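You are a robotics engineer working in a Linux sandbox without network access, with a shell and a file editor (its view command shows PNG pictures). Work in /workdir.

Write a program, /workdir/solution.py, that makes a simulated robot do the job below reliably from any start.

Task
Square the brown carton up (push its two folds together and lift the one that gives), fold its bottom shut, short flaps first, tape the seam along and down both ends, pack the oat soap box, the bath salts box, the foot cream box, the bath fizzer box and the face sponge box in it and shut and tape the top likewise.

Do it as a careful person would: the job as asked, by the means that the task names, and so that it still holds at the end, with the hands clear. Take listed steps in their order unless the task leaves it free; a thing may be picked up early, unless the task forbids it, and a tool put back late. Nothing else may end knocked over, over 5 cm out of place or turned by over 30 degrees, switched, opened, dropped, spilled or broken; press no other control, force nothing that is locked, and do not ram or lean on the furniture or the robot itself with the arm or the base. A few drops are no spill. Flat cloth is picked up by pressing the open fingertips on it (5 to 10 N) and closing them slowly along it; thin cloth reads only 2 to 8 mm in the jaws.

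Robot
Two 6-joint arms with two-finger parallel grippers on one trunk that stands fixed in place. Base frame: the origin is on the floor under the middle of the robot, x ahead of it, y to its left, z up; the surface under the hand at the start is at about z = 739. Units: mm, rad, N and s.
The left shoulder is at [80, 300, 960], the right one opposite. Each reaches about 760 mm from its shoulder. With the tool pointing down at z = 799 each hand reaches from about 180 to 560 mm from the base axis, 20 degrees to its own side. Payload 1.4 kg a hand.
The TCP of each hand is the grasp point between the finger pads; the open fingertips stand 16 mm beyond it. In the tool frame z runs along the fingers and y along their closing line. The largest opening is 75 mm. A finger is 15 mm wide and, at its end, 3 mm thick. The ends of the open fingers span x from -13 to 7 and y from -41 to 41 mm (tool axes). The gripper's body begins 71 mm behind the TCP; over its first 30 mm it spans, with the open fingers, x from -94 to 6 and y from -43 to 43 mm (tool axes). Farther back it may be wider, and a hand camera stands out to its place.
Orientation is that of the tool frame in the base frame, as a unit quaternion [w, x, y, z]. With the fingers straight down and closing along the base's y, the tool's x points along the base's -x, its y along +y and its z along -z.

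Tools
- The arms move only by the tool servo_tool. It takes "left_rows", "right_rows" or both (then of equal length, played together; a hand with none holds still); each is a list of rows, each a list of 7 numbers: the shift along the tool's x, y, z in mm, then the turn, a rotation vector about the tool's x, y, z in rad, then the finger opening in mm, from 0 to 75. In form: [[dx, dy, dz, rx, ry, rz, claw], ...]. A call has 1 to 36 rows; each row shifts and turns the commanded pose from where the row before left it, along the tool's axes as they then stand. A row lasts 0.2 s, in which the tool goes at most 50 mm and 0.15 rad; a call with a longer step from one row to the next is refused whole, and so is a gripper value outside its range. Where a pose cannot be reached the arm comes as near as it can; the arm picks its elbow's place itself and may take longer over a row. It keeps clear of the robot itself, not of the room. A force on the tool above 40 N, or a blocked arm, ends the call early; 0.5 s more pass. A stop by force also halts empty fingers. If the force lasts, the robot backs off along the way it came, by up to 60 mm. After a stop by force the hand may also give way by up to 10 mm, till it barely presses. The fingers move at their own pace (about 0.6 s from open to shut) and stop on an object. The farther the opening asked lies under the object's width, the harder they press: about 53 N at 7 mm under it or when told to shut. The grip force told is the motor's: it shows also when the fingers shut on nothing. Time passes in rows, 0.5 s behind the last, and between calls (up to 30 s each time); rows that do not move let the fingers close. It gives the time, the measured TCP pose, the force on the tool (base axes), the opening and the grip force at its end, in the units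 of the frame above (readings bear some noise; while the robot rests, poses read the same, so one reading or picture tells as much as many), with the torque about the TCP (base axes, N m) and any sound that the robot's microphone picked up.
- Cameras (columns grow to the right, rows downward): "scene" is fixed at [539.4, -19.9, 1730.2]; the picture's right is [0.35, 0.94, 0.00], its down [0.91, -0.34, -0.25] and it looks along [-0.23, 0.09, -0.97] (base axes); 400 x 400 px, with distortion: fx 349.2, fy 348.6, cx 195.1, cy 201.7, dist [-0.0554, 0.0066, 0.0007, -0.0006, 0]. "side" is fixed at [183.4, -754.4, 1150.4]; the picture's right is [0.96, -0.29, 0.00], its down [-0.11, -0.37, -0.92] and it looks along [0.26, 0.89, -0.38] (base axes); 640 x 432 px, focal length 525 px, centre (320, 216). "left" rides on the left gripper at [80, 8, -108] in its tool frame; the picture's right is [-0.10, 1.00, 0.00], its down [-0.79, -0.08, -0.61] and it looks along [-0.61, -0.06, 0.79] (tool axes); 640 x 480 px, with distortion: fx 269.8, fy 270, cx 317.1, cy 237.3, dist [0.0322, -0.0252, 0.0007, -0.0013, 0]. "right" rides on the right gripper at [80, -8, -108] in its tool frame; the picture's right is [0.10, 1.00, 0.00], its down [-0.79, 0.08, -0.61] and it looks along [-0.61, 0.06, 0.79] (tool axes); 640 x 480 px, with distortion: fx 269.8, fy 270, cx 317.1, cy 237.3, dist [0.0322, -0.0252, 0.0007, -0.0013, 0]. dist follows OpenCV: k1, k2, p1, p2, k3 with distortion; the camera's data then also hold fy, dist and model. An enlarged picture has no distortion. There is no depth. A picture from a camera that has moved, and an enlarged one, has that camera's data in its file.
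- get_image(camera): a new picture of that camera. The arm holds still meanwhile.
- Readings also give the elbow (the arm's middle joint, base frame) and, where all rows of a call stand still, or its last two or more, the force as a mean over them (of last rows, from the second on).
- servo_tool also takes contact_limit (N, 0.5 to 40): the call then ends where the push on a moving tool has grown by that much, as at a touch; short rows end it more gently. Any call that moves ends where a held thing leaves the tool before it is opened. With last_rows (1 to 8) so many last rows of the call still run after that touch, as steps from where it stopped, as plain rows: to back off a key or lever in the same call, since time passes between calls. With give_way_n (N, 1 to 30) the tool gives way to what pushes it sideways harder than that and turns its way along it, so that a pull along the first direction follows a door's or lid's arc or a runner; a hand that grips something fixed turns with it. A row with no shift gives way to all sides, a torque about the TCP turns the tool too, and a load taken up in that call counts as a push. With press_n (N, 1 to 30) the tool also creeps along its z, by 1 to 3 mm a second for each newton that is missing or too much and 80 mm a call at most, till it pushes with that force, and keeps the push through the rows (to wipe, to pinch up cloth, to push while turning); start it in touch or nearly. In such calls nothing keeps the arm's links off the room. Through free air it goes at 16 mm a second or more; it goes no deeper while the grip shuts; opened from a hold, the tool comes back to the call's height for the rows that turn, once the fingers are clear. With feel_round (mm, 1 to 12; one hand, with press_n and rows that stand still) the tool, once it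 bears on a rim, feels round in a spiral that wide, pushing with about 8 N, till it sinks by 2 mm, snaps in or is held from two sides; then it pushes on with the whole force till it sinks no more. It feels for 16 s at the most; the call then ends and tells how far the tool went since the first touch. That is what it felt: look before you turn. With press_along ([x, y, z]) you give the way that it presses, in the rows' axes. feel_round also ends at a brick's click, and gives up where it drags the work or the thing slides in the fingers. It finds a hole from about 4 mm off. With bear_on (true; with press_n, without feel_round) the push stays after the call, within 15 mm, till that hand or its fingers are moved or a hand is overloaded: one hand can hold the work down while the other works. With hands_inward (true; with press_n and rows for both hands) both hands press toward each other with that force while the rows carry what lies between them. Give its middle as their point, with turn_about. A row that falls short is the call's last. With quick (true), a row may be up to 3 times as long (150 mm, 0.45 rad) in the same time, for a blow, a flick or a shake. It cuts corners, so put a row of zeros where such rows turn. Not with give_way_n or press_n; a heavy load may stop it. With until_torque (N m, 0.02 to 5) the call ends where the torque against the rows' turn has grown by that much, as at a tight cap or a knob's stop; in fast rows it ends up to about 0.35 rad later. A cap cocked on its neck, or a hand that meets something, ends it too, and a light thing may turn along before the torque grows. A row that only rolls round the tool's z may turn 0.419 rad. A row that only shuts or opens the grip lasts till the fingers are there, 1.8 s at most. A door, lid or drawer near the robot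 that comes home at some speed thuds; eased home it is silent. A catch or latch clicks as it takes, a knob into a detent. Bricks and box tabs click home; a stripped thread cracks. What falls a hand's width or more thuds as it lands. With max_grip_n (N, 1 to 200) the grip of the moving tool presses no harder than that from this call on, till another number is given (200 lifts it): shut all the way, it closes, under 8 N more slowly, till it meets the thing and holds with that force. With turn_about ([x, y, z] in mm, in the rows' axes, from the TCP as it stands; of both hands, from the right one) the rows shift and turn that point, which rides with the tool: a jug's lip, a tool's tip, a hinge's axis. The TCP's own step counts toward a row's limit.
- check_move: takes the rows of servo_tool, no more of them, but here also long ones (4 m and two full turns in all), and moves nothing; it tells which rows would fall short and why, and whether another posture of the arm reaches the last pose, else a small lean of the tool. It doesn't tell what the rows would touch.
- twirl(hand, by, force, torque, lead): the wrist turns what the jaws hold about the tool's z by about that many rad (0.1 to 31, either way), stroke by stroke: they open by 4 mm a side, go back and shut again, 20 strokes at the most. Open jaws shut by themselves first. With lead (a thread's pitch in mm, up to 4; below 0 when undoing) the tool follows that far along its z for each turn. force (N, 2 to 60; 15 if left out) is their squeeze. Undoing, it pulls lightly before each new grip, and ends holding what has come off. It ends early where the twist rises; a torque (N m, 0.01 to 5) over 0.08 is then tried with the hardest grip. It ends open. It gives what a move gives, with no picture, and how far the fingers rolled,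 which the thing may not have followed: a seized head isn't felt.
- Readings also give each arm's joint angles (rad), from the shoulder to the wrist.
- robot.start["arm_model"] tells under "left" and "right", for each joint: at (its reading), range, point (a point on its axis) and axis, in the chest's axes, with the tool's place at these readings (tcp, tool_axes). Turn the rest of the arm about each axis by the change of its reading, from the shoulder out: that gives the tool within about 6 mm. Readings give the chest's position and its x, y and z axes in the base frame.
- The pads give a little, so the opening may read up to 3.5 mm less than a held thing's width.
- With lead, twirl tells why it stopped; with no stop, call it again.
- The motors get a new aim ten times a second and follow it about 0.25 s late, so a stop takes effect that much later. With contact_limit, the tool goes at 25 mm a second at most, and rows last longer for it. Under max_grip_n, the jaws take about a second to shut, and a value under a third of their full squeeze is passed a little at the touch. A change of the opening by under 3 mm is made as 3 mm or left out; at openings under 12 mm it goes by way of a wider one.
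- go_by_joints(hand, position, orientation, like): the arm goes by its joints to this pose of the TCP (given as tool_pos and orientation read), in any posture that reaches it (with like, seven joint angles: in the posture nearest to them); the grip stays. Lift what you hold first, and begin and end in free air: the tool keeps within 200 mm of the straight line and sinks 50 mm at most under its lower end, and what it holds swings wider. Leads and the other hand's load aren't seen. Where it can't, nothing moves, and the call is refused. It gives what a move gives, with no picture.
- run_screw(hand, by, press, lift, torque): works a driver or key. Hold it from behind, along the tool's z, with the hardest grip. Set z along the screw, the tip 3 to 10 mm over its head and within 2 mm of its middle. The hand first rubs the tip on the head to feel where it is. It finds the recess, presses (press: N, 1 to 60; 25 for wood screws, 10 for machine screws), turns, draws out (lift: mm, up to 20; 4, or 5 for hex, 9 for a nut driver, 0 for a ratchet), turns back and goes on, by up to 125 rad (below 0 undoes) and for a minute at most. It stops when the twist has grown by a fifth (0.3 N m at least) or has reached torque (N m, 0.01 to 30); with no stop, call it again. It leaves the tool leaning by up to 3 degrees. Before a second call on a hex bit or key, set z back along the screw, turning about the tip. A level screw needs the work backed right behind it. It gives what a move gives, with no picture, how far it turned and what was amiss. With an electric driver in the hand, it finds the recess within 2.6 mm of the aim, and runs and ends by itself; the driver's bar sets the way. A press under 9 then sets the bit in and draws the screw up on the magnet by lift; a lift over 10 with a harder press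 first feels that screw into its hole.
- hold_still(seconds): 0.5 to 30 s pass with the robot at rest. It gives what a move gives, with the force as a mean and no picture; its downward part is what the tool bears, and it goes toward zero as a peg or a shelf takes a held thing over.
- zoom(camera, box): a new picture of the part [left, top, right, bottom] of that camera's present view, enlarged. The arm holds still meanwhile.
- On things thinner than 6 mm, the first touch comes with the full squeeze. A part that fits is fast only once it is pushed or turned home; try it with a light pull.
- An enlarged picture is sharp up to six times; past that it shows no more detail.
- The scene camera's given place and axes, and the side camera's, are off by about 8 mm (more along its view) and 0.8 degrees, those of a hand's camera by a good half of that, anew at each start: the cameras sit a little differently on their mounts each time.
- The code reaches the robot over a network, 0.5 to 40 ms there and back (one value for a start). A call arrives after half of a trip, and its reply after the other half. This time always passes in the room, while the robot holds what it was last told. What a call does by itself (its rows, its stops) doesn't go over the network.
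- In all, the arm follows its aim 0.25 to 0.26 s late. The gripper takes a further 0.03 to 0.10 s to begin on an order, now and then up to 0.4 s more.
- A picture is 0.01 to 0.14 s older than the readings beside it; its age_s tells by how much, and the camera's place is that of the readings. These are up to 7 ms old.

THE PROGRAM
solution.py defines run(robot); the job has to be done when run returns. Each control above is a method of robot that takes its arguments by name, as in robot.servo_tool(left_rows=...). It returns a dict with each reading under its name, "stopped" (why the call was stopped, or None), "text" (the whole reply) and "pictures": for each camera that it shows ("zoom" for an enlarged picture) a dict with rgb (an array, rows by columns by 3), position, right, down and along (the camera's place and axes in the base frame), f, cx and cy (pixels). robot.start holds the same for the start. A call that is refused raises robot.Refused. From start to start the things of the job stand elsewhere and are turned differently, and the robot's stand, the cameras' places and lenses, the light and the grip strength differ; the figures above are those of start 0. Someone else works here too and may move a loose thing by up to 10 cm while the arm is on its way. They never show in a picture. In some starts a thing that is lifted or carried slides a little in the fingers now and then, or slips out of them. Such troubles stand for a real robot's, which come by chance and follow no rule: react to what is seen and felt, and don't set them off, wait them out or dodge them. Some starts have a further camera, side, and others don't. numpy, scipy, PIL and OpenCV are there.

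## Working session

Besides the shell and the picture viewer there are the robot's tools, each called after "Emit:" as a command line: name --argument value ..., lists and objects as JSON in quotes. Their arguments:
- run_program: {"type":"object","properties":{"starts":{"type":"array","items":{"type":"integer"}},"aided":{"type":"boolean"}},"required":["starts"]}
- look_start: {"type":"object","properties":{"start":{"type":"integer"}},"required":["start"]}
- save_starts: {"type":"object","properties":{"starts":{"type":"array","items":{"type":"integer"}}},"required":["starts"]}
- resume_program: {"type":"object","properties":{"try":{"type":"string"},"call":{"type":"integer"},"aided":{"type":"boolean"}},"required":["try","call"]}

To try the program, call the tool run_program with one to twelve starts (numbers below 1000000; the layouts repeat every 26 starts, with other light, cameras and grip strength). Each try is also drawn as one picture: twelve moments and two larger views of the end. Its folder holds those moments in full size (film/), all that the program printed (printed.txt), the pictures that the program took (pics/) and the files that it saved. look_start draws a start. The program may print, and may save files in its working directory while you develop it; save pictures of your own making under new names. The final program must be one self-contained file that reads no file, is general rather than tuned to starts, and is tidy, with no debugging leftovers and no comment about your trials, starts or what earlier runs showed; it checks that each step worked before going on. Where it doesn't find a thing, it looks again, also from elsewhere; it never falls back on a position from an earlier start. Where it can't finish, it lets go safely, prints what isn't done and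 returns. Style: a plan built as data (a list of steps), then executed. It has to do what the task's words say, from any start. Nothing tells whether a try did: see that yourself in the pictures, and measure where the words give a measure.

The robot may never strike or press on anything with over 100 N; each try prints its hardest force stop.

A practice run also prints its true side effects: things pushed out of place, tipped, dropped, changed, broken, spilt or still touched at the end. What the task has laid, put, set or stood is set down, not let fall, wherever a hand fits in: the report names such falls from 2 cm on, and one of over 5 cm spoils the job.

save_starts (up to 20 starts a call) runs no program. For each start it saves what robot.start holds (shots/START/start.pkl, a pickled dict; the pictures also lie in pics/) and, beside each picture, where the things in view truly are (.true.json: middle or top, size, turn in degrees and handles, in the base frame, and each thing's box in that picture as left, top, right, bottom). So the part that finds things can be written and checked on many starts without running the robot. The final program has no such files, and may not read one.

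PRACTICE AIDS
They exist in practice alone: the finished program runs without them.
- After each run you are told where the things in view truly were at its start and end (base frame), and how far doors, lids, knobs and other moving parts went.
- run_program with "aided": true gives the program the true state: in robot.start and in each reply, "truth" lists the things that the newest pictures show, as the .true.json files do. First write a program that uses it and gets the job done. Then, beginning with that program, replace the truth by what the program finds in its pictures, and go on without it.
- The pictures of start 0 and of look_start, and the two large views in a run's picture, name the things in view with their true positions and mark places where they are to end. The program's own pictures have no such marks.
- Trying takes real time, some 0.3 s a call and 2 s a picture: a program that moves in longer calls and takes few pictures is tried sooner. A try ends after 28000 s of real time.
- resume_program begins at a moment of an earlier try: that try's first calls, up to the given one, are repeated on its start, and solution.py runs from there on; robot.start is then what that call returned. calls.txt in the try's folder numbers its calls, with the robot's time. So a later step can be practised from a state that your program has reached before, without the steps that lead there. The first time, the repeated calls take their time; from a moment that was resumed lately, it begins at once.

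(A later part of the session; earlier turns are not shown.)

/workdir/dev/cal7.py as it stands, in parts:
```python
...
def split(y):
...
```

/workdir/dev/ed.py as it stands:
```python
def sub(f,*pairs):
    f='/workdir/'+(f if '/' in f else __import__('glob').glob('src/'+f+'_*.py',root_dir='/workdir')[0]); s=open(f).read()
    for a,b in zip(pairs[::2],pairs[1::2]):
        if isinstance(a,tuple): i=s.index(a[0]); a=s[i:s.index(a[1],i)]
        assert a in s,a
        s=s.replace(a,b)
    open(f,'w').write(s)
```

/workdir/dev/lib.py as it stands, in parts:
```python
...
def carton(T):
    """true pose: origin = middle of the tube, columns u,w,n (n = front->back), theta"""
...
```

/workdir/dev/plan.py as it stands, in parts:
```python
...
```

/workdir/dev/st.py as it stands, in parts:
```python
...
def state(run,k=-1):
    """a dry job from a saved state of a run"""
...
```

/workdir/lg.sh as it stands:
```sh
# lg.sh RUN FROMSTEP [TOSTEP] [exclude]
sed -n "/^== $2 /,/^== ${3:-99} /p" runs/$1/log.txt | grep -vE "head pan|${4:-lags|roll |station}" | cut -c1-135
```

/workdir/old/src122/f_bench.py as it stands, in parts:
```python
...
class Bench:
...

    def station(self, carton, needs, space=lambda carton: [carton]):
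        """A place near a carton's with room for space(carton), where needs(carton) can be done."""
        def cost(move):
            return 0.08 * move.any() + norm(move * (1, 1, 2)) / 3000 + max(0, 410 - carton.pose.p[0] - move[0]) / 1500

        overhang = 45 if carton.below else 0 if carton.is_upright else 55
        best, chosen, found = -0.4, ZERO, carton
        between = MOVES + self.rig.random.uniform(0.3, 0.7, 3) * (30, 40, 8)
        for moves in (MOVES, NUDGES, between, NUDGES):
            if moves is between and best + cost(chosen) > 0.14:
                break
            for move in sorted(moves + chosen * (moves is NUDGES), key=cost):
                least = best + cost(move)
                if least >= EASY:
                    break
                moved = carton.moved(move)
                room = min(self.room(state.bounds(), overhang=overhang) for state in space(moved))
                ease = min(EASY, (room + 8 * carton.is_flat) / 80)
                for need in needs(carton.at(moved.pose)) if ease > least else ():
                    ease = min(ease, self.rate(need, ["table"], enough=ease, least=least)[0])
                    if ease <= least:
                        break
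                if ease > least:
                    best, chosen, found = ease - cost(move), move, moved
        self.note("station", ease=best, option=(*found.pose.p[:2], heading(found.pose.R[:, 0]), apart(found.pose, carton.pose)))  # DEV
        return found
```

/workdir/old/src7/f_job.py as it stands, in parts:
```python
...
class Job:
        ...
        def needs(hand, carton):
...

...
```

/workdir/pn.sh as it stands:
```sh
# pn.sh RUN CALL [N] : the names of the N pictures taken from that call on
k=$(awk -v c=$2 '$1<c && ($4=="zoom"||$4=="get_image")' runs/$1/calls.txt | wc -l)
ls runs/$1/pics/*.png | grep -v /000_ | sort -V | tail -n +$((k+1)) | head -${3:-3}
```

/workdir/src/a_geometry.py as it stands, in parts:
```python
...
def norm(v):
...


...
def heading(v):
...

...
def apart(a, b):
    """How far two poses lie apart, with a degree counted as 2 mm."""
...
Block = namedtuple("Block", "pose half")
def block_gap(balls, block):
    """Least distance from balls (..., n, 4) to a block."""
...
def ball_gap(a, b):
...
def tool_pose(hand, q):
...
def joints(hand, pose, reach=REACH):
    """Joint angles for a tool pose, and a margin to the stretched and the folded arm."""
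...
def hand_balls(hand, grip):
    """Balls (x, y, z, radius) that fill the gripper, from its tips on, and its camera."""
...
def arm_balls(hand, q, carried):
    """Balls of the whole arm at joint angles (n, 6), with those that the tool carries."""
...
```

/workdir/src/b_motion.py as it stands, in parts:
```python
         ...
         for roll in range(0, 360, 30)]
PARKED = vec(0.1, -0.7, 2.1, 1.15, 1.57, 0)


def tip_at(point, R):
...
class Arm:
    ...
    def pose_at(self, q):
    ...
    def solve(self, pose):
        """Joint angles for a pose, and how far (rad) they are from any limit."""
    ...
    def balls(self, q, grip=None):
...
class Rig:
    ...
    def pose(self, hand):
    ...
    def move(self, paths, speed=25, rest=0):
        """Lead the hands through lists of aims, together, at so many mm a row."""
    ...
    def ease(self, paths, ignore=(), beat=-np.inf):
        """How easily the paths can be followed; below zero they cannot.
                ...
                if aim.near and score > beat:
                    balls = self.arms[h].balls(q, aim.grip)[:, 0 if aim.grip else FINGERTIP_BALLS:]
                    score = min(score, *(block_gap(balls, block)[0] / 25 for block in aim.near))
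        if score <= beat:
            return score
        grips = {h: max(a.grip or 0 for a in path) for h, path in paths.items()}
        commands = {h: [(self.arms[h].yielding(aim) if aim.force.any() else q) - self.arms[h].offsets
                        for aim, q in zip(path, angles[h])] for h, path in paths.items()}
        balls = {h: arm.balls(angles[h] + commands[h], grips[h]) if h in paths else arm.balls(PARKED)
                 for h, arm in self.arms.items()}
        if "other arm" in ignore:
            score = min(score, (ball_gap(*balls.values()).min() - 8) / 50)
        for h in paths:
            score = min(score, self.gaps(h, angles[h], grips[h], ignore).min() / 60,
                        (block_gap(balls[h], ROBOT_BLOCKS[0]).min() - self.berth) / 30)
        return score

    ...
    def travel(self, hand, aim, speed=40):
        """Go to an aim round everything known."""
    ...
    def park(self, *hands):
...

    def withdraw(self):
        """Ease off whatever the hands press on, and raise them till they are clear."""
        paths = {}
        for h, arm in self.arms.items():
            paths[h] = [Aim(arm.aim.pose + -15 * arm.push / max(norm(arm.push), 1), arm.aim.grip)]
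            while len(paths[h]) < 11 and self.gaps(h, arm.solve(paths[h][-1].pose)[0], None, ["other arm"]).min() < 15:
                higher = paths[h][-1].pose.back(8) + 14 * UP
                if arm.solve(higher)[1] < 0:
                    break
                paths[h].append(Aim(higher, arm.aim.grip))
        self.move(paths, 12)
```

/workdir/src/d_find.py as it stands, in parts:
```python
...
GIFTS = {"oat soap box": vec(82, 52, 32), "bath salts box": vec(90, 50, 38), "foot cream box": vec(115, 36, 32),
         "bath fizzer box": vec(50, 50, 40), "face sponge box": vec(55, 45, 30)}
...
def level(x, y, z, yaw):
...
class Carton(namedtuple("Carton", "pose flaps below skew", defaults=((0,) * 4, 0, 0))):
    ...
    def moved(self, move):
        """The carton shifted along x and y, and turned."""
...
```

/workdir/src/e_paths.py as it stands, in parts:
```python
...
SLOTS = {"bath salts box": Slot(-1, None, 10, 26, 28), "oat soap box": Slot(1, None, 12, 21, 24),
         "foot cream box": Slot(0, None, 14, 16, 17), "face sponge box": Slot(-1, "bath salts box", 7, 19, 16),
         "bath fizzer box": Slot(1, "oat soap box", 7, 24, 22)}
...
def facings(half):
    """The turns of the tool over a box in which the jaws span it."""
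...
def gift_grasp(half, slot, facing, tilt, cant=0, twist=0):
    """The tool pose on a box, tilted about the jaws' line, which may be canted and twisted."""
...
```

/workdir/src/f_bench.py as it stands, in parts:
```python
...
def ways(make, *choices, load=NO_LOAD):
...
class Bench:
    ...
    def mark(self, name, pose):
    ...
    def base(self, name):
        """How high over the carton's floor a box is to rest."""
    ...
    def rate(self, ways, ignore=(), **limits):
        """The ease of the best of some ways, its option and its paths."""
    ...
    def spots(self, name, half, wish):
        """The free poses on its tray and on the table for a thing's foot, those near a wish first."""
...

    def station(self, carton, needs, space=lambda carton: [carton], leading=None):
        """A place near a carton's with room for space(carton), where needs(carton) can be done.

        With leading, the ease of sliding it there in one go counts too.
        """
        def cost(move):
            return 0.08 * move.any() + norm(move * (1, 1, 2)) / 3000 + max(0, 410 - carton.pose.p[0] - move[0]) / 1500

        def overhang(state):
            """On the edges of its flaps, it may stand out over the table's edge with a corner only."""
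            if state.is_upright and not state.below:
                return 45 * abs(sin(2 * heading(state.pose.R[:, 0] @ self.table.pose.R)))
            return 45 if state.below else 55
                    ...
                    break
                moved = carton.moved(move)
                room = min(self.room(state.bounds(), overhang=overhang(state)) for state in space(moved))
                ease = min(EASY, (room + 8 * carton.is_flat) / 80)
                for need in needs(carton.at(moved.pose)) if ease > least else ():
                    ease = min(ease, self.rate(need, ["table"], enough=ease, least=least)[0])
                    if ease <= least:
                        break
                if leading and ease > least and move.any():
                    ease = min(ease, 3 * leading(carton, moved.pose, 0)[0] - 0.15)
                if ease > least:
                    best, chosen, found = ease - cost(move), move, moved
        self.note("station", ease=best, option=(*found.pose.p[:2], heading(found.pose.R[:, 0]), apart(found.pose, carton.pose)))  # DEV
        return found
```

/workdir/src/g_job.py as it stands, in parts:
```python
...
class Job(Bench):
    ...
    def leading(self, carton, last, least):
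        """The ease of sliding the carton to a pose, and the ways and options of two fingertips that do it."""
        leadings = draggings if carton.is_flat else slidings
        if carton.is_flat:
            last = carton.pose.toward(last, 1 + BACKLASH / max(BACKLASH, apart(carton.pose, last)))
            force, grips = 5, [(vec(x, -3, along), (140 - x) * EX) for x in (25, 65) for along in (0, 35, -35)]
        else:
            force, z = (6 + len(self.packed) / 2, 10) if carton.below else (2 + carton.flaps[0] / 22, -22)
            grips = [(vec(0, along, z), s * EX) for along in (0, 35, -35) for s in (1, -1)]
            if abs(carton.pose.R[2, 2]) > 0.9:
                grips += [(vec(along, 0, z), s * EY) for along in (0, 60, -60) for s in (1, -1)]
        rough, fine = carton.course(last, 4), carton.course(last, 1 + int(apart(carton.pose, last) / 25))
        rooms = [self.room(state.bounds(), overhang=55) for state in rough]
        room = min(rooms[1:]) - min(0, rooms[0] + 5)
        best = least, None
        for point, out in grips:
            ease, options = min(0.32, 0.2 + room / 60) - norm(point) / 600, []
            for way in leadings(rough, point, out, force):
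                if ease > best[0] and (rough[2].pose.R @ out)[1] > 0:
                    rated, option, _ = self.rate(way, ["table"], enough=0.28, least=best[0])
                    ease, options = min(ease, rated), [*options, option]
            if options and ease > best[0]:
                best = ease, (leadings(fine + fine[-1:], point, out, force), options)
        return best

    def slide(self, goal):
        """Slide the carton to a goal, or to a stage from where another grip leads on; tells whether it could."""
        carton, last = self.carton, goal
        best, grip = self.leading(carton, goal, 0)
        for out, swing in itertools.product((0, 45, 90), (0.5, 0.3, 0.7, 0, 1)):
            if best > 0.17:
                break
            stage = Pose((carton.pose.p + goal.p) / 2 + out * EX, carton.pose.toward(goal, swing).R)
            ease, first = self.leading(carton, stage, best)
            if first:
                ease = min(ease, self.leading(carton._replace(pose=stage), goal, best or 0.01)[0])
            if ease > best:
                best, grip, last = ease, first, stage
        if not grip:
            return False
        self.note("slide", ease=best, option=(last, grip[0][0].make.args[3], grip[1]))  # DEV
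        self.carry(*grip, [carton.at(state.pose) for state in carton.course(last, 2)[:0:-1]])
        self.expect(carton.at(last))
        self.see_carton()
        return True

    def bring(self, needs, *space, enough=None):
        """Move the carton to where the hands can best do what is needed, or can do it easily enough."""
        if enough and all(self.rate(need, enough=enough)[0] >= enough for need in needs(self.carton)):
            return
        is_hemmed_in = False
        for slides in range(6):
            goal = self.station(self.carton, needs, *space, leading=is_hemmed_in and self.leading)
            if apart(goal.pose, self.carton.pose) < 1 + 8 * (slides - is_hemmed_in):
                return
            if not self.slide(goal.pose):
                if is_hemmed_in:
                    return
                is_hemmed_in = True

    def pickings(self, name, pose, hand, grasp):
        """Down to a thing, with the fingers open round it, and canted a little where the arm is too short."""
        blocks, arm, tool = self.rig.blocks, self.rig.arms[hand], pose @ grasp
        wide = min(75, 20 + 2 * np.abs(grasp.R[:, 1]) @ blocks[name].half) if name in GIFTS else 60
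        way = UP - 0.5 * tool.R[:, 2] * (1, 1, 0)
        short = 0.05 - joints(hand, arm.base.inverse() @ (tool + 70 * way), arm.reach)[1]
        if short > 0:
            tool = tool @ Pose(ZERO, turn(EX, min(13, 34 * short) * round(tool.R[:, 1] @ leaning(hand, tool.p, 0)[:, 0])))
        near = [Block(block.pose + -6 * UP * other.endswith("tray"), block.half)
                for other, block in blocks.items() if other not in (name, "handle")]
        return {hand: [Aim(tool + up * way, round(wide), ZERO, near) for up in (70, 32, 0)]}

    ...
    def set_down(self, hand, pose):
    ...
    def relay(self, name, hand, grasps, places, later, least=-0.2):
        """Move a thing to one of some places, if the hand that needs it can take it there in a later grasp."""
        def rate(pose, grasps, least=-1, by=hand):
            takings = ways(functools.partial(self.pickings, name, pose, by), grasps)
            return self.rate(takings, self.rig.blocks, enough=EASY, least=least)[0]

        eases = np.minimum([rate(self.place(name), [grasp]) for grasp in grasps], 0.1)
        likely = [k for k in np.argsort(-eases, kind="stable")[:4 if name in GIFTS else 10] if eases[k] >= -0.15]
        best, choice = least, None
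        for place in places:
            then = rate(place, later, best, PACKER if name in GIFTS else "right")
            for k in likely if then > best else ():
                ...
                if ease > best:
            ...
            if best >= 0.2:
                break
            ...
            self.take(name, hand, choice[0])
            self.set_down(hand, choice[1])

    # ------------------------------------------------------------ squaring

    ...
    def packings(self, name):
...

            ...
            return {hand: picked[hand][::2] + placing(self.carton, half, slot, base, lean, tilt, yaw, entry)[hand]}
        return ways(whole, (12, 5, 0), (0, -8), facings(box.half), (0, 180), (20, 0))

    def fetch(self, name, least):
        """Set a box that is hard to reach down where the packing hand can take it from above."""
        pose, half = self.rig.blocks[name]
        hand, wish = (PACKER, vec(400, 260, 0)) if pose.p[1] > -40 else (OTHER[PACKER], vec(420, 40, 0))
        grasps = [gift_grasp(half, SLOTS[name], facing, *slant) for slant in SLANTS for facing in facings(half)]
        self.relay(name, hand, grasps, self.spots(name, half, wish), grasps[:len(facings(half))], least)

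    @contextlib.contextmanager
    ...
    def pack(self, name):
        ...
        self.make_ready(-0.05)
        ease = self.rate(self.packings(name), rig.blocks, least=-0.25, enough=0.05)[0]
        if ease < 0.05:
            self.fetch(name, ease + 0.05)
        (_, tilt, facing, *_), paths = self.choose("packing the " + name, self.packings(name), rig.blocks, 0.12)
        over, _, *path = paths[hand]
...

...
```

```bash
cd /workdir/dev; grep -n "^def gift_grasp" -B12 -A36 ../src/e_paths.py; grep -n "def arm_balls" -B28 -A22 ../src/a_geometry.py; cat > t2.py <<'E'
from plan import *
j=state('128_start171',15); rig=j.rig; L=rig.arms['left']; R=rig.arms['right']; print('reach',L.reach,L.base.p,R.base.p,np.degrees(L.offsets).round(1))
name='face sponge box'; half=GIFTS[name]/2; pose=level(310,-204,j.height+half[2],15); rig.blocks[name]=Block(pose,half)
for a in j.pickings(name,pose,'left',gift_grasp(half,SLOTS[name],0,0))['left']:
    q=L.solve(a.pose)[0]
    for P in (PARKED,PARKED+(-.4,0,0,0,0,0),PARKED+(-.7,0,0,0,0,0)):
        A=arm_balls('left',q[None],hand_balls('left',70))[0]; B=arm_balls('right',P[None],hand_balls('right',75))[0]
        D=norm(A[:,None,:3]-B[None,:,:3])-A[:,None,3]-B[None,:,3]; i=np.unravel_index(D.argmin(),D.shape)
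        print('%d/%d'%(D.min(),ball_gap(L.balls(q,70),R.balls(P,75))[0]),i,A[i[0]].round(),B[i[1]].round())
print(tool_pose('right',PARKED).p,tool_pose('left',PARKED).p,tool_pose('right',PARKED).R[:,2])
j=state('128_start1017',-1); rig=j.rig; name='oat soap box'; half=rig.blocks[name].half; pose=level(541,275,774,88)
for f in (0,180):
  for s in ((0,0,0),(-8,0,0),(0,0,12),(0,0,-12),(0,10,0),(0,-10,0)):
    p=j.pickings(name,pose,'left',gift_grasp(half,SLOTS[name],f,*s)); print(f,s,'%.2f'%rig.ease(p,(*rig.blocks,'other arm')),end=''); why(rig,p,rig.blocks)
print(list(rig.blocks))
E
timeout 250 python3 t2.py
```

```text
210-SLOTS = {"bath salts box": Slot(-1, None, 10, 26, 28), "oat soap box": Slot(1, None, 12, 21, 24),
211-         "foot cream box": Slot(0, None, 14, 16, 17), "face sponge box": Slot(-1, "bath salts box", 7, 19, 16),
212-         "bath fizzer box": Slot(1, "oat soap box", 7, 24, 22)}
213-FLOOR, BRIM = -45, 126
214-PACKER = "left"
215-
216-
217-def facings(half):
218-    """The turns of the tool over a box in which the jaws span it."""
219-    return [yaw for yaw in (0, 180, 90, 270) if half[0 if yaw % 180 else 1] < 30]
220-
221-
222:def gift_grasp(half, slot, facing, tilt, cant=0, twist=0):
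223-    """The tool pose on a box, tilted about the jaws' line, which may be canted and twisted."""
224-    R = turn(UP, twist) @ turn(EX, cant) @ turn(EY, tilt) @ axes(-UP, EX)
225-    along, depth = (-1.4 * tilt, slot.depth) if abs(tilt) < 10 and not cant else ((8 + abs(twist) / 3) * sin(tilt), half[2] + 1)
226-    return level(0, 0, 0, facing) @ tip_at(vec(along, 0, half[2] - depth), R)
227-
228-
229-def squared(grasp):
230-    """A grasp after the shutting jaws have turned the thing square to them."""
231-    line = grasp.R[:, 1]
232-    return Pose(ZERO, Rotation.from_rotvec(np.cross(line, np.round(0.7 * line))).as_matrix()) @ grasp
233-
234-
235-def load(name, half, grasp):
236-    """The load that the tape gun is, or a box of this half size."""
237-    thing = grasp.inverse()
238-    if name in GIFTS:
239-        corners = thing @ np.array(list(itertools.product(*zip(8 - half, half - 8))))
240-        return Load((name,), grasp, np.column_stack([corners, np.full(8, 10)]), 1, thing.p, TIP)
241-    balls = np.column_stack([thing @ GUN_BALLS[:, :3], GUN_BALLS[:, 3]])
242-    return Load((name, "handle"), grasp, balls, 4.6, thing @ (-125, 45, -3), thing.p)
243-
244-
245-def entering(carton, pose, hang, entry):
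246-    """Down to a tool pose in the carton, with the fingers' thick roots midway between the flaps' edges.
247-
248-    Over the flaps the tool leans outward by entry.
249-    """
250-    near = [Block(at, half + (2, 3, 0)) for at, half in carton.panels()[:8]]
251-
252-    def aim(z, inward, lean):
253-        at = carton.pose @ (pose + (z - pose.p[2]) * UP)
254-        at = Pose(at.p, leaning(PACKER, at.p, lean) @ leaning(PACKER, at.p, 0).T @ at.R)
255-        aside = (1 - inward) * pose.back(62).p[1] - (carton.pose.inverse() @ at).back(62).p[1]
256-        return Aim(at + aside * carton.pose.R[:, 1], 0, ZERO, near)
257-
258-    return {PACKER: [aim(BRIM + hang + 22, 0.8, entry), aim(BRIM - 15, 0.8, 0.5 * entry),
171-    bend = math.acos((min(max(span, 20), 514) ** 2 - UPPER_ARM ** 2 - FOREARM ** 2) / (2 * UPPER_ARM * FOREARM))
172-    a1 = math.atan2(high, far) + math.atan2(FOREARM * math.sin(bend),
173-                                            UPPER_ARM + FOREARM * math.cos(bend))
174-    q = vec(s * swing, math.pi / 2 - a1, bend + ELBOW_BEND, a1 - bend - a3 - ELBOW_BEND,
175-            math.atan2(math.hypot(ahead[2], up[2]), s * across[2]), math.atan2(s * out[1], -out[0]))
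176-    return q, min(reach - span, radius - 90) / 150
177-
178-
179-def joint_torque(hand, q, point, force):
180-    """Joint torques (N mm) that put out a force at a point given in the tool frame."""
181-    p, R, _ = forward(hand, q + 1e-5 * np.eye(7, 6, -1))
182-    places = p + R @ point
183-    return (places[1:] - places[0]) @ force / 1e-5
184-
185-
186-@functools.lru_cache(maxsize=64)
187-def hand_balls(hand, grip):
188-    """Balls (x, y, z, radius) that fill the gripper, from its tips on, and its camera."""
189-    finger = [(0, 14, 2), (0, 6, 3), (-3, -4, 4), (-2, -15, 5), (-14, -15, 5), (-2, -30, 7),
190-              (-18, -30, 7), (-30, -32, 6), (-3, -46, 9), (-25, -46, 9), (-48, -48, 8),
191-              (-5, -62, 11), (-30, -62, 11), (-55, -62, 10), (-80, -63, 9)]
192-    balls = [(x, s * (grip / 2 + r), z, r) for x, z, r in finger for s in (-1, 1)]
193-    balls += [(-44, 0, z, 31) for z in (-100, -125, -150, -175)] + [(-85, 0, -105, 14)]
194-    balls += [(x, y, -84, 14) for x in (-82, -57, -32, -6) for y in (-30, 0, 30)]
195-    balls += [(x, SIDE[hand] * x / 10, 0.12 * x - 122, 7) for x in (0, 15, 30, 45, 60)]
196-    return np.array(balls + [(86, 8 * SIDE[hand], -116, 16)], float)
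197-
198-
199:def arm_balls(hand, q, carried):
200-    """Balls of the whole arm at joint angles (n, 6), with those that the tool carries."""
201-    p, R, (shoulder, elbow, pitch, wrist, over, out) = forward(hand, q)
202-    links = [(shoulder + (elbow - shoulder) * t, 40) for t in np.linspace(0.3, 1, 5)]
203-    links += [(elbow + (pitch - elbow) * t + 55 * (1 - t) * over, 36) for t in np.linspace(0, 1, 8)]
204-    links += [(wrist + 45 * out, 30), (wrist + 68 * out, 31),
205-              (pitch + (wrist - pitch) / 3 + 25 * out, 28)]
206-    centres = np.concatenate([p[:, None] + carried[:, :3] @ np.swapaxes(R, 1, 2),
207-                              np.stack([c for c, _ in links], 1)], 1)
208-    radii = np.concatenate([carried[:, 3], [r for _, r in links]])
209-    return np.dstack([centres, np.broadcast_to(radii, centres.shape[:2])])
reach 507.7213543776669 [18.4 13.  -3. ] [12.2  0.2 -0.5] [ 0.1  0.6 -0.1  1.4 -0.8  3.5]
1/8 (np.int64(66), np.int64(1)) [ 272. -228. 1023.   30.] [ 242. -242. 1027.    2.]
40/48 (np.int64(67), np.int64(5)) [ 280. -249. 1029.   31.] [ 243. -313. 1044.    4.]
89/101 (np.int64(67), np.int64(11)) [ 280. -249. 1029.   31.] [ 220. -356. 1065.    7.]
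15/19 (np.int64(68), np.int64(1)) [ 260. -200. 1028.   28.] [ 242. -242. 1027.    2.]
49/61 (np.int64(67), np.int64(1)) [ 279. -250.  991.   31.] [ 250. -317. 1027.    2.]
101/113 (np.int64(67), np.int64(3)) [ 279. -250.  991.   31.] [ 233. -369. 1034.    3.]
24/33 (np.int64(68), np.int64(1)) [ 259. -201.  996.   28.] [ 242. -242. 1027.    2.]
66/81 (np.int64(67), np.int64(1)) [ 279. -250.  959.   31.] [ 250. -317. 1027.    2.]
113/127 (np.int64(67), np.int64(1)) [ 279. -250.  959.   31.] [ 236. -373. 1027.    2.]
[ 237.7 -282.  1038.6] [ 237.7  282.  1038.6] [ 0.6  0.1 -0.8]
0 (0, 0, 0) -0.52    left -0.52:near2 -0.52:near2 -0.52:near2
0 (-8, 0, 0) -0.20    left -0.00:near2 -0.11:near2 -0.20:near2
0 (0, 0, 12) -0.42    left -0.42:near2 -0.42:near2 -0.42:near2
0 (0, 0, -12) -0.46    left -0.46:near2 -0.46:near2 -0.46:near2
0 (0, 10, 0) -0.60    left -0.60:near2 -0.59:near2 -0.57:near2
0 (0, -10, 0) -0.40    left -0.37:near2 -0.39:near2 -0.40:near2
180 (0, 0, 0) -0.38    left -0.38:near2 -0.38:near2 -0.38:near2
180 (-8, 0, 0) -0.78    left -0.78:near2 -0.65:near2 -0.55:near2
180 (0, 0, 12) -0.47    left -0.47:near2 -0.47:near2 -0.47:near2
180 (0, 0, -12) -0.37    left -0.37:near2 -0.37:near2 -0.37:near2
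180 (0, 10, 0) -0.30    left -0.27:near2 -0.28:near2 -0.30:near2
180 (0, -10, 0) -0.46    left -0.46:near2 -0.45:near2 -0.43:near2
['table', 'leaflet', 'wall', 'tape gun', 'handle', 'tape tray', 'gift tray', 'oat soap box', 'bath salts box', 'foot cream box', 'bath fizzer box', 'face sponge box', 'carton']
```

```bash
cd /workdir; for r in 089_start19 093_start18 104_start54 104_start76; do echo "## $r $(tail -1 runs/$r/log.txt | cut -c1-40)"; grep -B3 -A7 "tape gun has slipped" runs/$r/log.txt | grep -v "tips\|^#\|saw carton" | cut -c1-130 | head -9; done; python3 - <<'E'
import cv2,glob,numpy as np
F=sorted(glob.glob('/workdir/runs/128_start133/pics/4[2-5]*.png')); print([f.split('/')[-1] for f in F])
E
ls runs/128_start133 runs/128_start133/film
```

```text
## 089_start19 STOPPED
  grip  ([ 1. -1. -2.] 21.8 54.8) 
  load  (2.3 -0.1 0 0.5) 
  >> stopped in row 5 (right hand): the held thing left the tool; the commanded pose is now the measured one
tape the bottom seam along and down both ends: the tape gun has slipped from the fingers
   saw tape gun 725,-145 az63 | err 5,1,-2 a2.6
  station 0.22 (490 8.93 160 0) 
  steadying the carton 0.35 ([-0.3  0.7 -0.7] 90) 
   saw tape gun 737,-147 az61 | err 10,4,-2 a0.6
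## 093_start18    saw tape gun 648,-456 az9 | err 4,0,-
  grip  ([ 0. -0. -0.] 22 55.3) 
  load  (0 0 0 0) 
  >> stopped in row 5 (right hand): the held thing left the tool; the commanded pose is now the measured one
put the tape gun back: the tape gun has slipped from the fingers
   saw tape gun 397,-558 az-111 | err -1,-1,3 a1.4
  relay 0.25 (0.1 649,-453/9 [ 0.  0. -1.]) 
   saw tape gun 394,-553 az-113 | err 2,1,3 a-0.3
   saw tape gun 394,-553 az-113 | err 2,1,3 a-0.3
## 104_start54 STOPPED
  >> right hand out of reach, approached as far as the arm can: row 27 (row 27: joint 6 at its end (1 is at the shoulder); short b
  >> right hand out of reach, approached as far as the arm can: row 6 (row 6: joint 4 at its end (1 is at the shoulder); short by 
  load  (0 0 0 0) 
tape the bottom seam along and down both ends: the tape gun has slipped from the fingers
## 104_start76    saw tape gun 622,-430 az0 | err 0,-1,
  grip  ([ 2.  4. -2.] 21.8 60.1) 
  load  (1.2 0.7 0 2.1) 
  >> stopped in row 5 (right hand): the held thing left the tool; the commanded pose is now the measured one
tape the top seam along and down both ends: the tape gun has slipped from the fingers
   saw tape gun 352,-509 az-122 | err -2,-2,3 a2.3
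  station 0.17 (499 -69.5 138 10) 
  slide 0.30 (499,-69/137 [  0. -82.  10.] ((65 36 0) (25 36 180))) 
  lags  (-1,0/0,1 1,-1/1,0 4,1/-4,-1 7,3/-5,-2 4,0/-6,-8 3,1/-7,-6) 
['427_zoom.png', '428_left.png', '429_right.png', '432_zoom.png', '433_left.png', '434_right.png', '436_right.png', '438_right.png', '439_zoom.png', '441_zoom.png', '442_left.png', '443_right.png', '446_right.png', '448_right.png', '449_zoom.png', '451_zoom.png', '452_left.png', '453_right.png', '455_right.png', '457_right.png', '458_zoom.png', '459_zoom.png']
runs/128_start133:
calls.txt
film
film.png
log.txt
pics
printed.txt
solution.py
state3.pkl
views.pkl

runs/128_start133/film:
00_0s.png
01_55s.png
02_137s.png
03_209s.png
04_257s.png
05_414s.png
06_532s.png
07_697s.png
08_805s.png
09_923s.png
10_983s.png
11_1091s.png
```

```bash
cd /workdir; P=runs/128_start133/pics; python3 tools.py 3 0.7 $P/432_zoom.png $P/446_right.png $P/448_right.png
```

```text
(no output)
```

View /workdir/v/a.png

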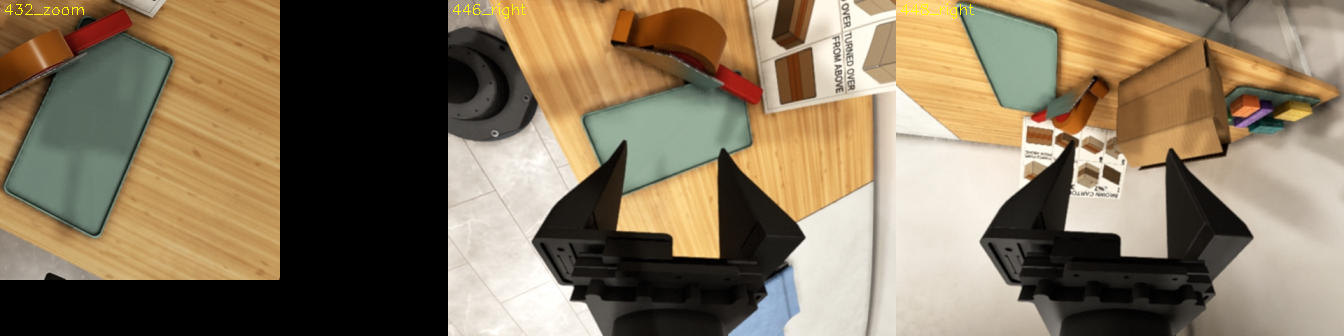

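```bash
cd /workdir; grep -n "def peer" -A52 src/c_vision.py; grep -n "park(" src/*.py | cut -c1-110; grep -n "^def placing" -A12 src/e_paths.py
```

```text
158:    def peer(self, hand, target, distance, slants=(0, 35), near=()):
159-        """Point a hand's camera at a target, if possible at a slant from the vertical within a range."""
160-        mount = self.mounts[hand]
161-
162-        def over(R, least, most):
163-            sight = R @ mount.R @ unit((0, -0.35, 1))
164-            place = target - sight * distance - R @ mount.p
165-            if cos(most) <= -sight[2] <= cos(least) and place[0] > 190:
166-                return {hand: [Aim(Pose(place, R), 75, ZERO, near)]}
167-
168-        for limits in (slants, (0, 65)):
169-            if paths := self.rig.best(over, [(R, *limits) for R in TURNS], least=0.05)[2]:
170-                return self.rig.travel(hand, paths[hand][0])
171-        self.rig.park(hand)
172-
173-    def watch(self, target, span=460, hands=SIDE):
174-        """Views of a place from the scene camera and, from beside its sight, the empty hands."""
175-        way = self.scene.pose.p - target
176-        sight = Block(Pose(target + way / 2, axes(way, EX)), vec(span / 3, span / 3, norm(way) / 2))
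177-        hands = [h for h in hands if not self.rig.arms[h].load.weight]
178-        for h in sorted(hands, key=lambda h: norm(self.rig.pose(h).p - target)):
179-            self.peer(h, target, span, (30, 65), [sight])
180-        return [self.look("scene", target, span), *map(self.look, hands)]
181-
182-    def overlook(self, target):
183-        """Views of a place from straight over it, and from the nearer hand's resting place."""
184-        hand = "left" if target[1] > 0 else "right"
185-        self.peer(hand, target, 330, (0, 25))
186-        views = [self.look(hand)]
187-        self.rig.park(hand)
188-        return [*views, self.look(hand), self.look("scene", target)]
189-
190-    def calibrate(self, views, height):
191-        """Correct arms, cameras and views so that the views agree; gives the table's height."""
192-        i, j, rays_i, rays_j = matches(views, height)
193-        angles = [self.angles(v) if v.camera in SIDE else None for v in views]
194-        spread = np.concatenate([[12], [4, 4, 8] + [0.008] * 3, [2.5, 2.5, 5, 0.004, 0.004, 0.004] * 2,
195-                                 [0.008, 0.012, 0.025, 0.06, 0.03, 0.06] * 2, ([3] * 3 + [0.01] * 3) * 2,
196-                                 [0.002] * 6 * len(views)])
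197-
198-        def unpack(x):
199-            parts = x[1:].reshape(-1, 6)
200-            self.slips = dict(zip(("scene", *SIDE), map(nudge, parts[:3])))
201-            for (h, arm), offsets, base in zip(self.rig.arms.items(), parts[3:5], parts[5:7]):
202-                home, bent = forward(h, [self.HOME, self.HOME + offsets])[0]
203-                arm.offsets, arm.base = offsets, Pose(home) @ nudge(base) @ Pose(-bent)
204-                arm.reach = REACH - 0.8 * max(0, home[0] - bent[0])
205-            for view, q, play in zip(views, angles, parts[7:]):
206-                c = view.camera
207-                pose = view.given if q is None else self.rig.arms[c].pose_at(q + play) @ self.mounts[c]
208-                view.pose = pose @ self.slips[c]
209-            return np.array([v.pose.p for v in views]), np.array([v.pose.R for v in views])
210-
src/b_motion.py:339:    def park(self, *hands):
src/c_vision.py:171:        self.rig.park(hand)
src/c_vision.py:187:        self.rig.park(hand)
src/f_bench.py:47:        rig.park("right", "left")
src/f_bench.py:56:            rig.park(h)
src/g_job.py:124:                rig.park(h)
src/g_job.py:127:                rig.park("right")
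src/g_job.py:139:        self.rig.park()
src/g_job.py:373:        rig.park("left")
262:def placing(carton, half, slot, base, lean, tilt, yaw, entry):
263-    box = Pose((0, slot.side * (24 + 1.15 * lean), FLOOR + base + slot.gap + half[2]),
264-               turn(EX, slot.side * lean) @ turn(UP, yaw))
265-    return entering(carton, box @ gift_grasp(half, slot, 0, tilt), 2 * half[2] + half[0] * sin(entry), entry)
266-
267-
268-def spreading(carton, across, tilt, yaw, entry):
269-    """The shut fingers go down between the outer boxes."""
270-    low = level(0, across, FLOOR + 23, yaw) @ tip_at(-tilt * EX, turn(EY, tilt) @ axes(-UP, EX))
271-    return entering(carton, low, 20, entry)
```

```bash
cd /workdir/dev && python3 - <<'E'
from ed import *
sub('f','''space=lambda carton: [carton], leading=None):
        """A place near a carton's with room for space(carton), where needs(carton) can be done.

        With leading, the ease of sliding it there in one go counts too.
        """''','''space=lambda carton: [carton]):
        """A place near a carton's with room for space(carton), where needs(carton) can be done."""''','''                if leading and ease > least and move.any():
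                    ease = min(ease, 3 * leading(carton, moved.pose, 0)[0] - 0.15)
''','')
sub('g',('''        if enough and all(self.rate(need, enough=enough)''','    def pickings'),'''        def will_do(ease):
            return all(self.rate(need, enough=ease, least=ease - 0.01)[0] >= ease for need in needs(self.carton))

        for slides in range(0 if enough and will_do(enough) else 5):
            goal = self.station(self.carton, needs, *space).pose
            if apart(goal, self.carton.pose) < 1 + 8 * slides:
                return
            if not self.slide(goal, 0) and (will_do(-0.08) or not self.slide(goal, -0.25)):
                return

''',
'def slide(self, goal):','def slide(self, goal, least):',
'self.leading(carton, goal, 0)','self.leading(carton, goal, least)',
'goal, best or 0.01)[0])','goal, max(best, least + 0.01))[0])',
'min(0.32, 0.2 + room / 60) - norm','min(0.32, 0.2 + room / 60, 0.6 + room / 20) - norm',
'                rig.park(h)\n','                rig.park(h, beside=paths[OTHER[h]])\n',
'''            self.set_down(hand, choice[1])
''','''            self.set_down(hand, choice[1])
        return bool(choice)
''',
'''        hand, wish = (PACKER, vec(400, 260, 0)) if pose.p[1] > -40 else (OTHER[PACKER], vec(420, 40, 0))
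''','',
'''        self.relay(name, hand, grasps, self.spots(name, half, wish), grasps[:len(facings(half))], least)
''','''        return any(self.relay(name, hand, grasps, self.spots(name, half, vec(410, 150 + 110 * SIDE[hand], 0)),
                              grasps[:len(facings(half))], least) for hand in sorted(SIDE, reverse=bool(pose.p[1] < -40)))
''',
'''        ease = self.rate(self.packings(name), rig.blocks, least=-0.25, enough=0.05)[0]
        if ease < 0.05:
            self.fetch(name, ease + 0.05)
''','''        for enough in (0.05, -0.05):
            ease = self.rate(self.packings(name), rig.blocks, least=-0.25, enough=enough)[0]
            if ease >= enough or not self.fetch(name, ease + 0.05):
                break
''',
'return ways(whole, (12, 5, 0), (0, -8), facings','return ways(whole, (12, 5, 0), (0, -8, -16), facings')
sub('e','''    along, depth = (-1.4 * tilt, slot.depth) if abs(tilt) < 10 and not cant else ((8 + abs(twist) / 3) * sin(tilt), half[2] + 1)
''','''    along, depth = (8 + abs(twist) / 3) * sin(tilt), half[2] + 1
    if tilt in PACKING_TILTS and not cant:
        along, depth = min(11.2, -1.4 * tilt), slot.depth
''','PACKER = "left"\n','PACKER, PACKING_TILTS = "left", (0, -8, -16)\n')
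sub('g','(12, 5, 0), (0, -8, -16), facings','(12, 5, 0), PACKING_TILTS, facings')
sub('b',('    def park(self','    def withdraw'),'''    def park(self, *hands, beside=()):
        """Fold arms up, and aside if the other arm is near or will come near on a path."""
        for h in hands or SIDE:
            arm, other = self.arms[h], self.arms[OTHER[h]]
            balls = other.balls([other.solve(aim.pose)[0] for aim in (other.aim, *beside)])
            q = PARKED if ball_gap(balls, arm.balls(PARKED)).min() > 50 else ASIDE[h]
            if norm(arm.joints() - q) > 0.02:
                self.travel(h, Aim(arm.pose_at(q)))

''','else arm.balls(PARKED)\n','else arm.balls(ASIDE[h])\n',
'''PARKED = vec(0.1, -0.7, 2.1, 1.15, 1.57, 0)
''','''PARKED = vec(0.1, -0.7, 2.1, 1.15, 1.57, 0)
ASIDE = {"left": PARKED, "right": vec(-0.7, *PARKED[1:])}
''')
E
cat > t2.py <<'E'
from plan import *
import sys
run,k,last=sys.argv[1],int(sys.argv[2]),int(sys.argv[3])
j=state(run,-1); rig=j.rig
if '1017' in run: j.mark('oat soap box',level(543,277,774,88)); j.mark('bath salts box',level(631,272,777,92))
if '171' in run: j.mark('bath fizzer box',level(532,-32,775,150))
try: j.do(k,last,tries=1)
except Stop: pass
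E
(timeout 280 python3 t2.py 128_start1017 9 16 > /tmp/a.txt 2>&1 &) ; timeout 140 python3 t2.py 128_start171 15 16 2>&1 | grep -v "lags\|low\|grip" | cut -c1-150;  timeout 140 python3 t2.py 128_start156 16 18 2>&1 | grep -v "lags\|low\|grip" | cut -c1-150; grep -v "lags\|low\|grip" /tmp/a.txt | cut -c1-150
```

```text
== 15 pack the bath fizzer (0 s, #1)
  relay 0.08 (0.1 306,-130/-173 [ 0.2 -0.5 -0.9]) cpu4
  packing the bath fizzer box 0.10 (12 -8 180 180 20) cpu5
  syncs 14 r*6>1 l11>1 l13>7 l*465>1 l*107>4 l*515>1
== 16 fold the short top (0 s, #1)
  station 0.11 (389 -210 112 208) cpu3
  slide -0.13 (351,-180/84 [117. -35.  10.] ((25 36 0) (5 31 213))) cpu11
  station 0.13 (382 -220 104 90) cpu13
  slide 0.24 (381,-220/104 [117. -35.  10.] ((25 36 0) (25 36 180))) cpu14
  station 0.23 (382 -220 104 0) cpu14
  creasing a flap 0.44 (right 12 1 22) cpu15
  creasing a flap 0.44 (right -12 -1 -22) cpu15
  station 0.23 (382 -220 104 0) cpu15
  the short flaps 0.28 ((15 0) (15 -30)) cpu15
== 17 fold the long top (152 s, #84)
  station 0.05 (427 -250 116 78.1) cpu20
  slide 0.30 (426,-250/116 [117.   0.  10.] ((25 36 0) (65 31 213))) cpu20
  station 0.15 (427 -250 116 0) cpu21
  creasing a flap 0.25 (left -60 -1 -22) cpu22
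  a long flap 0.44 (0 right ([-0.1  0.9 -0.5] 65.1 -1.1)) cpu22
  creasing a flap 0.19 (right 36 1 -44) cpu22
  a long flap 0.39 (80 right ([ 0.5 -0.7 -0.5] 61.3 1.18)) cpu23
  syncs 16 l*41>3 l11>5
== 9 pack the bath salts (0 s, #1)
  packing the oat soap box -0.15 None cpu3
pack the bath salts box or the oat soap box: the arms have no room for packing the oat soap box
```

```bash
cd /workdir/dev; cat > t1.py <<'E'
from plan import *
j=state('128_start1017',-1); rig=j.rig; name='oat soap box'; half=rig.blocks[name].half
W=rig.blocks['wall']; print('wall y at x=540',[y for y in range(300,420) if block_gap(np.array([[[540,y,800,0.]]]),W)[0]<=0][0], heading(W.pose.R[:,0]))
for xy in ((543,277),(536,272)):
  j.mark(name,level(*xy,774,88)); w=j.packings(name)
  for tilt in PACKING_TILTS:
   for f in (0,180):
    e,o,p=j.rate(w._replace(options=[o for o in w.options if o[1]==tilt and o[2]==f]),rig.blocks); print('%.2f'%e,o,end=''); why(rig,p,rig.blocks)
for r in ('128_start133','122_start133'):
  W=state(r,1).rig.blocks['wall']; print(r,'wall y at x=540',[y for y in range(300,420) if block_gap(np.array([[[540,y,800,0.]]]),W)[0]<=0][0], heading(W.pose.R[:,0]))
E
timeout 250 python3 t1.py; cd ..; sh pn.sh 128_start1017 477 2;  sh lg.sh 128_start1017 1 4 xxx | cut -c1-150
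```

```text
wall y at x=540 366 -9.0
-0.61 (12, 0, 0, 0, 20)    left -0.61:near2 -0.61:near2 -0.53:reach -0.50:reach -0.56:reach -0.59:near5 -0.46:near5
-0.48 (12, 0, 180, 180, 20)    left -0.48:near2 -0.48:near2 -0.26:reach -0.22:reach -0.28:reach -0.15:reach -0.25:near7
-0.29 (5, -8, 0, 180, 20)    left -0.10:near2 -0.29:near2 -0.04:reach -0.01:reach -0.07:reach -0.01:j5 -0.01:j5
-0.88 (12, -8, 180, 0, 20)    left -0.88:near2 -0.65:near2 -0.60:reach -0.57:reach -0.62:reach -0.51:reach -0.48:reach
-0.31 (0, -16, 0, 180, 20)    left 0.11:reach 0.21:reach 0.05:j5 0.04:j5 -0.00:near4 -0.31:near4 -0.31:near4
-2.16 (12, -16, 180, 0, 20)    left -2.16:near2 -1.72:near2 -0.71:reach -0.67:reach -0.72:reach -0.89:near5 -0.80:near5
-0.37 (12, 0, 0, 180, 20)    left -0.37:near2 -0.37:near2 -0.26:reach -0.22:reach -0.28:reach -0.15:reach -0.25:near7
-0.23 (5, 0, 180, 180, 20)    left -0.23:near2 -0.23:near2 -0.13:reach -0.10:reach -0.16:reach -0.03:j5 -0.03:j5
-0.05 (0, -8, 0, 180, 20)    left 0.15:near2 -0.05:near2 0.02:j5 0.01:j5 0.00:j5 -0.02:j5 -0.02:j5
-0.61 (12, -8, 180, 180, 20)    left -0.61:near2 -0.40:near2 -0.17:reach -0.13:reach -0.19:reach -0.06:reach -0.34:near7
-0.31 (0, -16, 0, 180, 20)    left 0.14:reach 0.25:reach 0.05:j5 0.04:j5 -0.00:near4 -0.31:near4 -0.31:near4
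-1.90 (12, -16, 180, 0, 20)    left -1.90:near2 -1.46:near2 -0.71:reach -0.67:reach -0.72:reach -0.89:near5 -0.80:near5
128_start133 wall y at x=540 369 -9.0
122_start133 wall y at x=540 368 -9.0
runs/128_start1017/pics/520_left.png
runs/128_start1017/pics/521_zoom.png
== 1 push the carton's folds (123 s, #57)
  station -0.03 (490 -173 88.2 123) 
  slide 0.28 (489,-173/88 [140.  -3.   0.] ((40 0 75) (25 0 75))) 
  lags  (-1,0/0,0 0,0/0,0 3,0/2,0 4,0/3,0 -5,3/-13,1 -3,1/-7,2 -1,0/-3,0 -2,0/-2,0 0,-1/-1,1 0,-1/0,0 0,-2/0,0) 
   saw carton 499,-174 az89 sk90.0 f0,0,0,0 q66 | err 1,3,2 a-1.3 sk88.0 f0,0,0,0
  station 0.07 (499 -174 89.7 0) 
  squaring 0.10 (-16 42 0.6) 
  squaring 0.07 (-10 30 0.4) 
  landed  ([  8. -23.   1.] [ 1.  7. -3.]) 
#79 landed L e[-8  6 -1] F[-3  1  6] w0 R e[-9 -7  3] F[-4 -1  7] w14 c[ 498 -176  756] az90 w0 th2.0 
  shut  ([  8. -23.   1.] [ 1.  7. -3.] 363 13.2) 
#83 shut L e[ -3 -12   5] F[-3 19  4] w0 R e[-1  8  2] F[ -1 -18   4] w13 c[ 499 -189  756] az91 w0 th2.0 
   saw carton 504,-166 az91 sk52.7 f-1,0,-3,2 q61,26,36,38,35,34 | err 3,2,2 a0.4 sk54.2 f0,0,0,0
== 2 square the carton up (218 s, #96)
  squaring 0.11 (-16 42 0.6) 
  squaring 0.41 (0 42 0.4) 
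#100 square L e[-5 -2  4] F[-4  7  7] w0 R e[-2  6  3] F[ 0 -2  1] w56 c[ 500 -102  830] az91 w0 th93.7 
  span  225 
#102 span L e[-5 -2  4] F[-2  7  6] w0 R e[-4  7 -7] F[ 2  2 12] w62 c[499 -92 829] az91 w0 th101.4 
#107 over L e[ 2  0 -1] F[ 0  0 -1] w0 R e[ -5 -13  -4] F[-2 -9 15] w62 c[515 -22 808] az91 w2 th135.0 fb2
   saw carton 524,-67 az88 sk-1.3 f-2,2,-1,-1 q56,33,30,28,42,29 | err 5,2,-2 a-0.5 sk-2.3 f0,1,0,0
== 3 stand it with its (266 s, #116)
  station 0.03 (494 -117 109 98.3) 
  standing the carton up 0.14 (left 72 1) 
#121 hangs L e[ 1 -2  8] F[-3  1  0] w3 c[ 496 -120  908] az109 w-86 th89.1 kb-2
   saw carton 491,-115 az109 sk0.9 f0,0,-1,-1 q56,22 | err 2,1,1 a-0.6 sk1.1 f0,1,0,0
== 4 fold the short bottom (319 s, #132)
```

```bash
cd /workdir/dev; python3 - <<'E'
from ed import *
sub('e','(0, -8, -16)','(0, -8, -12)')
E
timeout 280 python3 t2.py 128_start1017 9 16 2>&1 | grep -v "lags\|low\|grip" | cut -c1-150
```

```text
== 9 pack the bath salts (0 s, #1)
  packing the oat soap box -0.04 (0 -12 0 180 20) cpu3
  ! ('left', 686, 623, 242) margin 0.28 ['wall']
  ! ('left', 686, 623, 245) margin 0.28 ['wall']
== 10 slide it to the (37 s, #28)
  the gap in the carton 0.02 (-10 180 20) cpu3
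  spread  (-24 24) cpu3
  spread  (-24 24) cpu3
== 11 pack the other of (51 s, #41)
  packing the bath salts box -0.12 (12 -12 0 180 20) cpu6
  ! ('left', 686, 623, 232, 128) margin -0.06 []
  ! ('left', 686, 623, 236) margin -0.01 ['wall']
  ! ('left', 686, 623, 254) margin -0.07 []
  ! ('left', 686, 624, 595, 128) margin -0.03 []
== 12 slide it to the (87 s, #66)
  the gap in the carton 0.02 (-10 180 20) cpu6
  spread  (-25 24) cpu6
  spread  (-25 24) cpu6
== 13 pack the foot cream (102 s, #79)
  relay 0.13 (0.1 554,218/-122 [-0.5  0.  -0.9]) cpu8
  packing the foot cream box -0.01 (12 -8 180 180 20) cpu8
== 14 pack the face sponge (160 s, #124)
  relay 0.16 (0.1 554,240/12 [ 0.7 -0.  -0.7]) cpu11
  packing the face sponge box 0.00 (12 -8 270 180 20) cpu12
== 15 pack the bath fizzer (214 s, #172)
  relay 0.15 (0.1 554,240/102 [-0.  -0.3 -1. ]) cpu14
  packing the bath fizzer box -0.02 (0 -8 180 180 20) cpu15
  syncs 3
```

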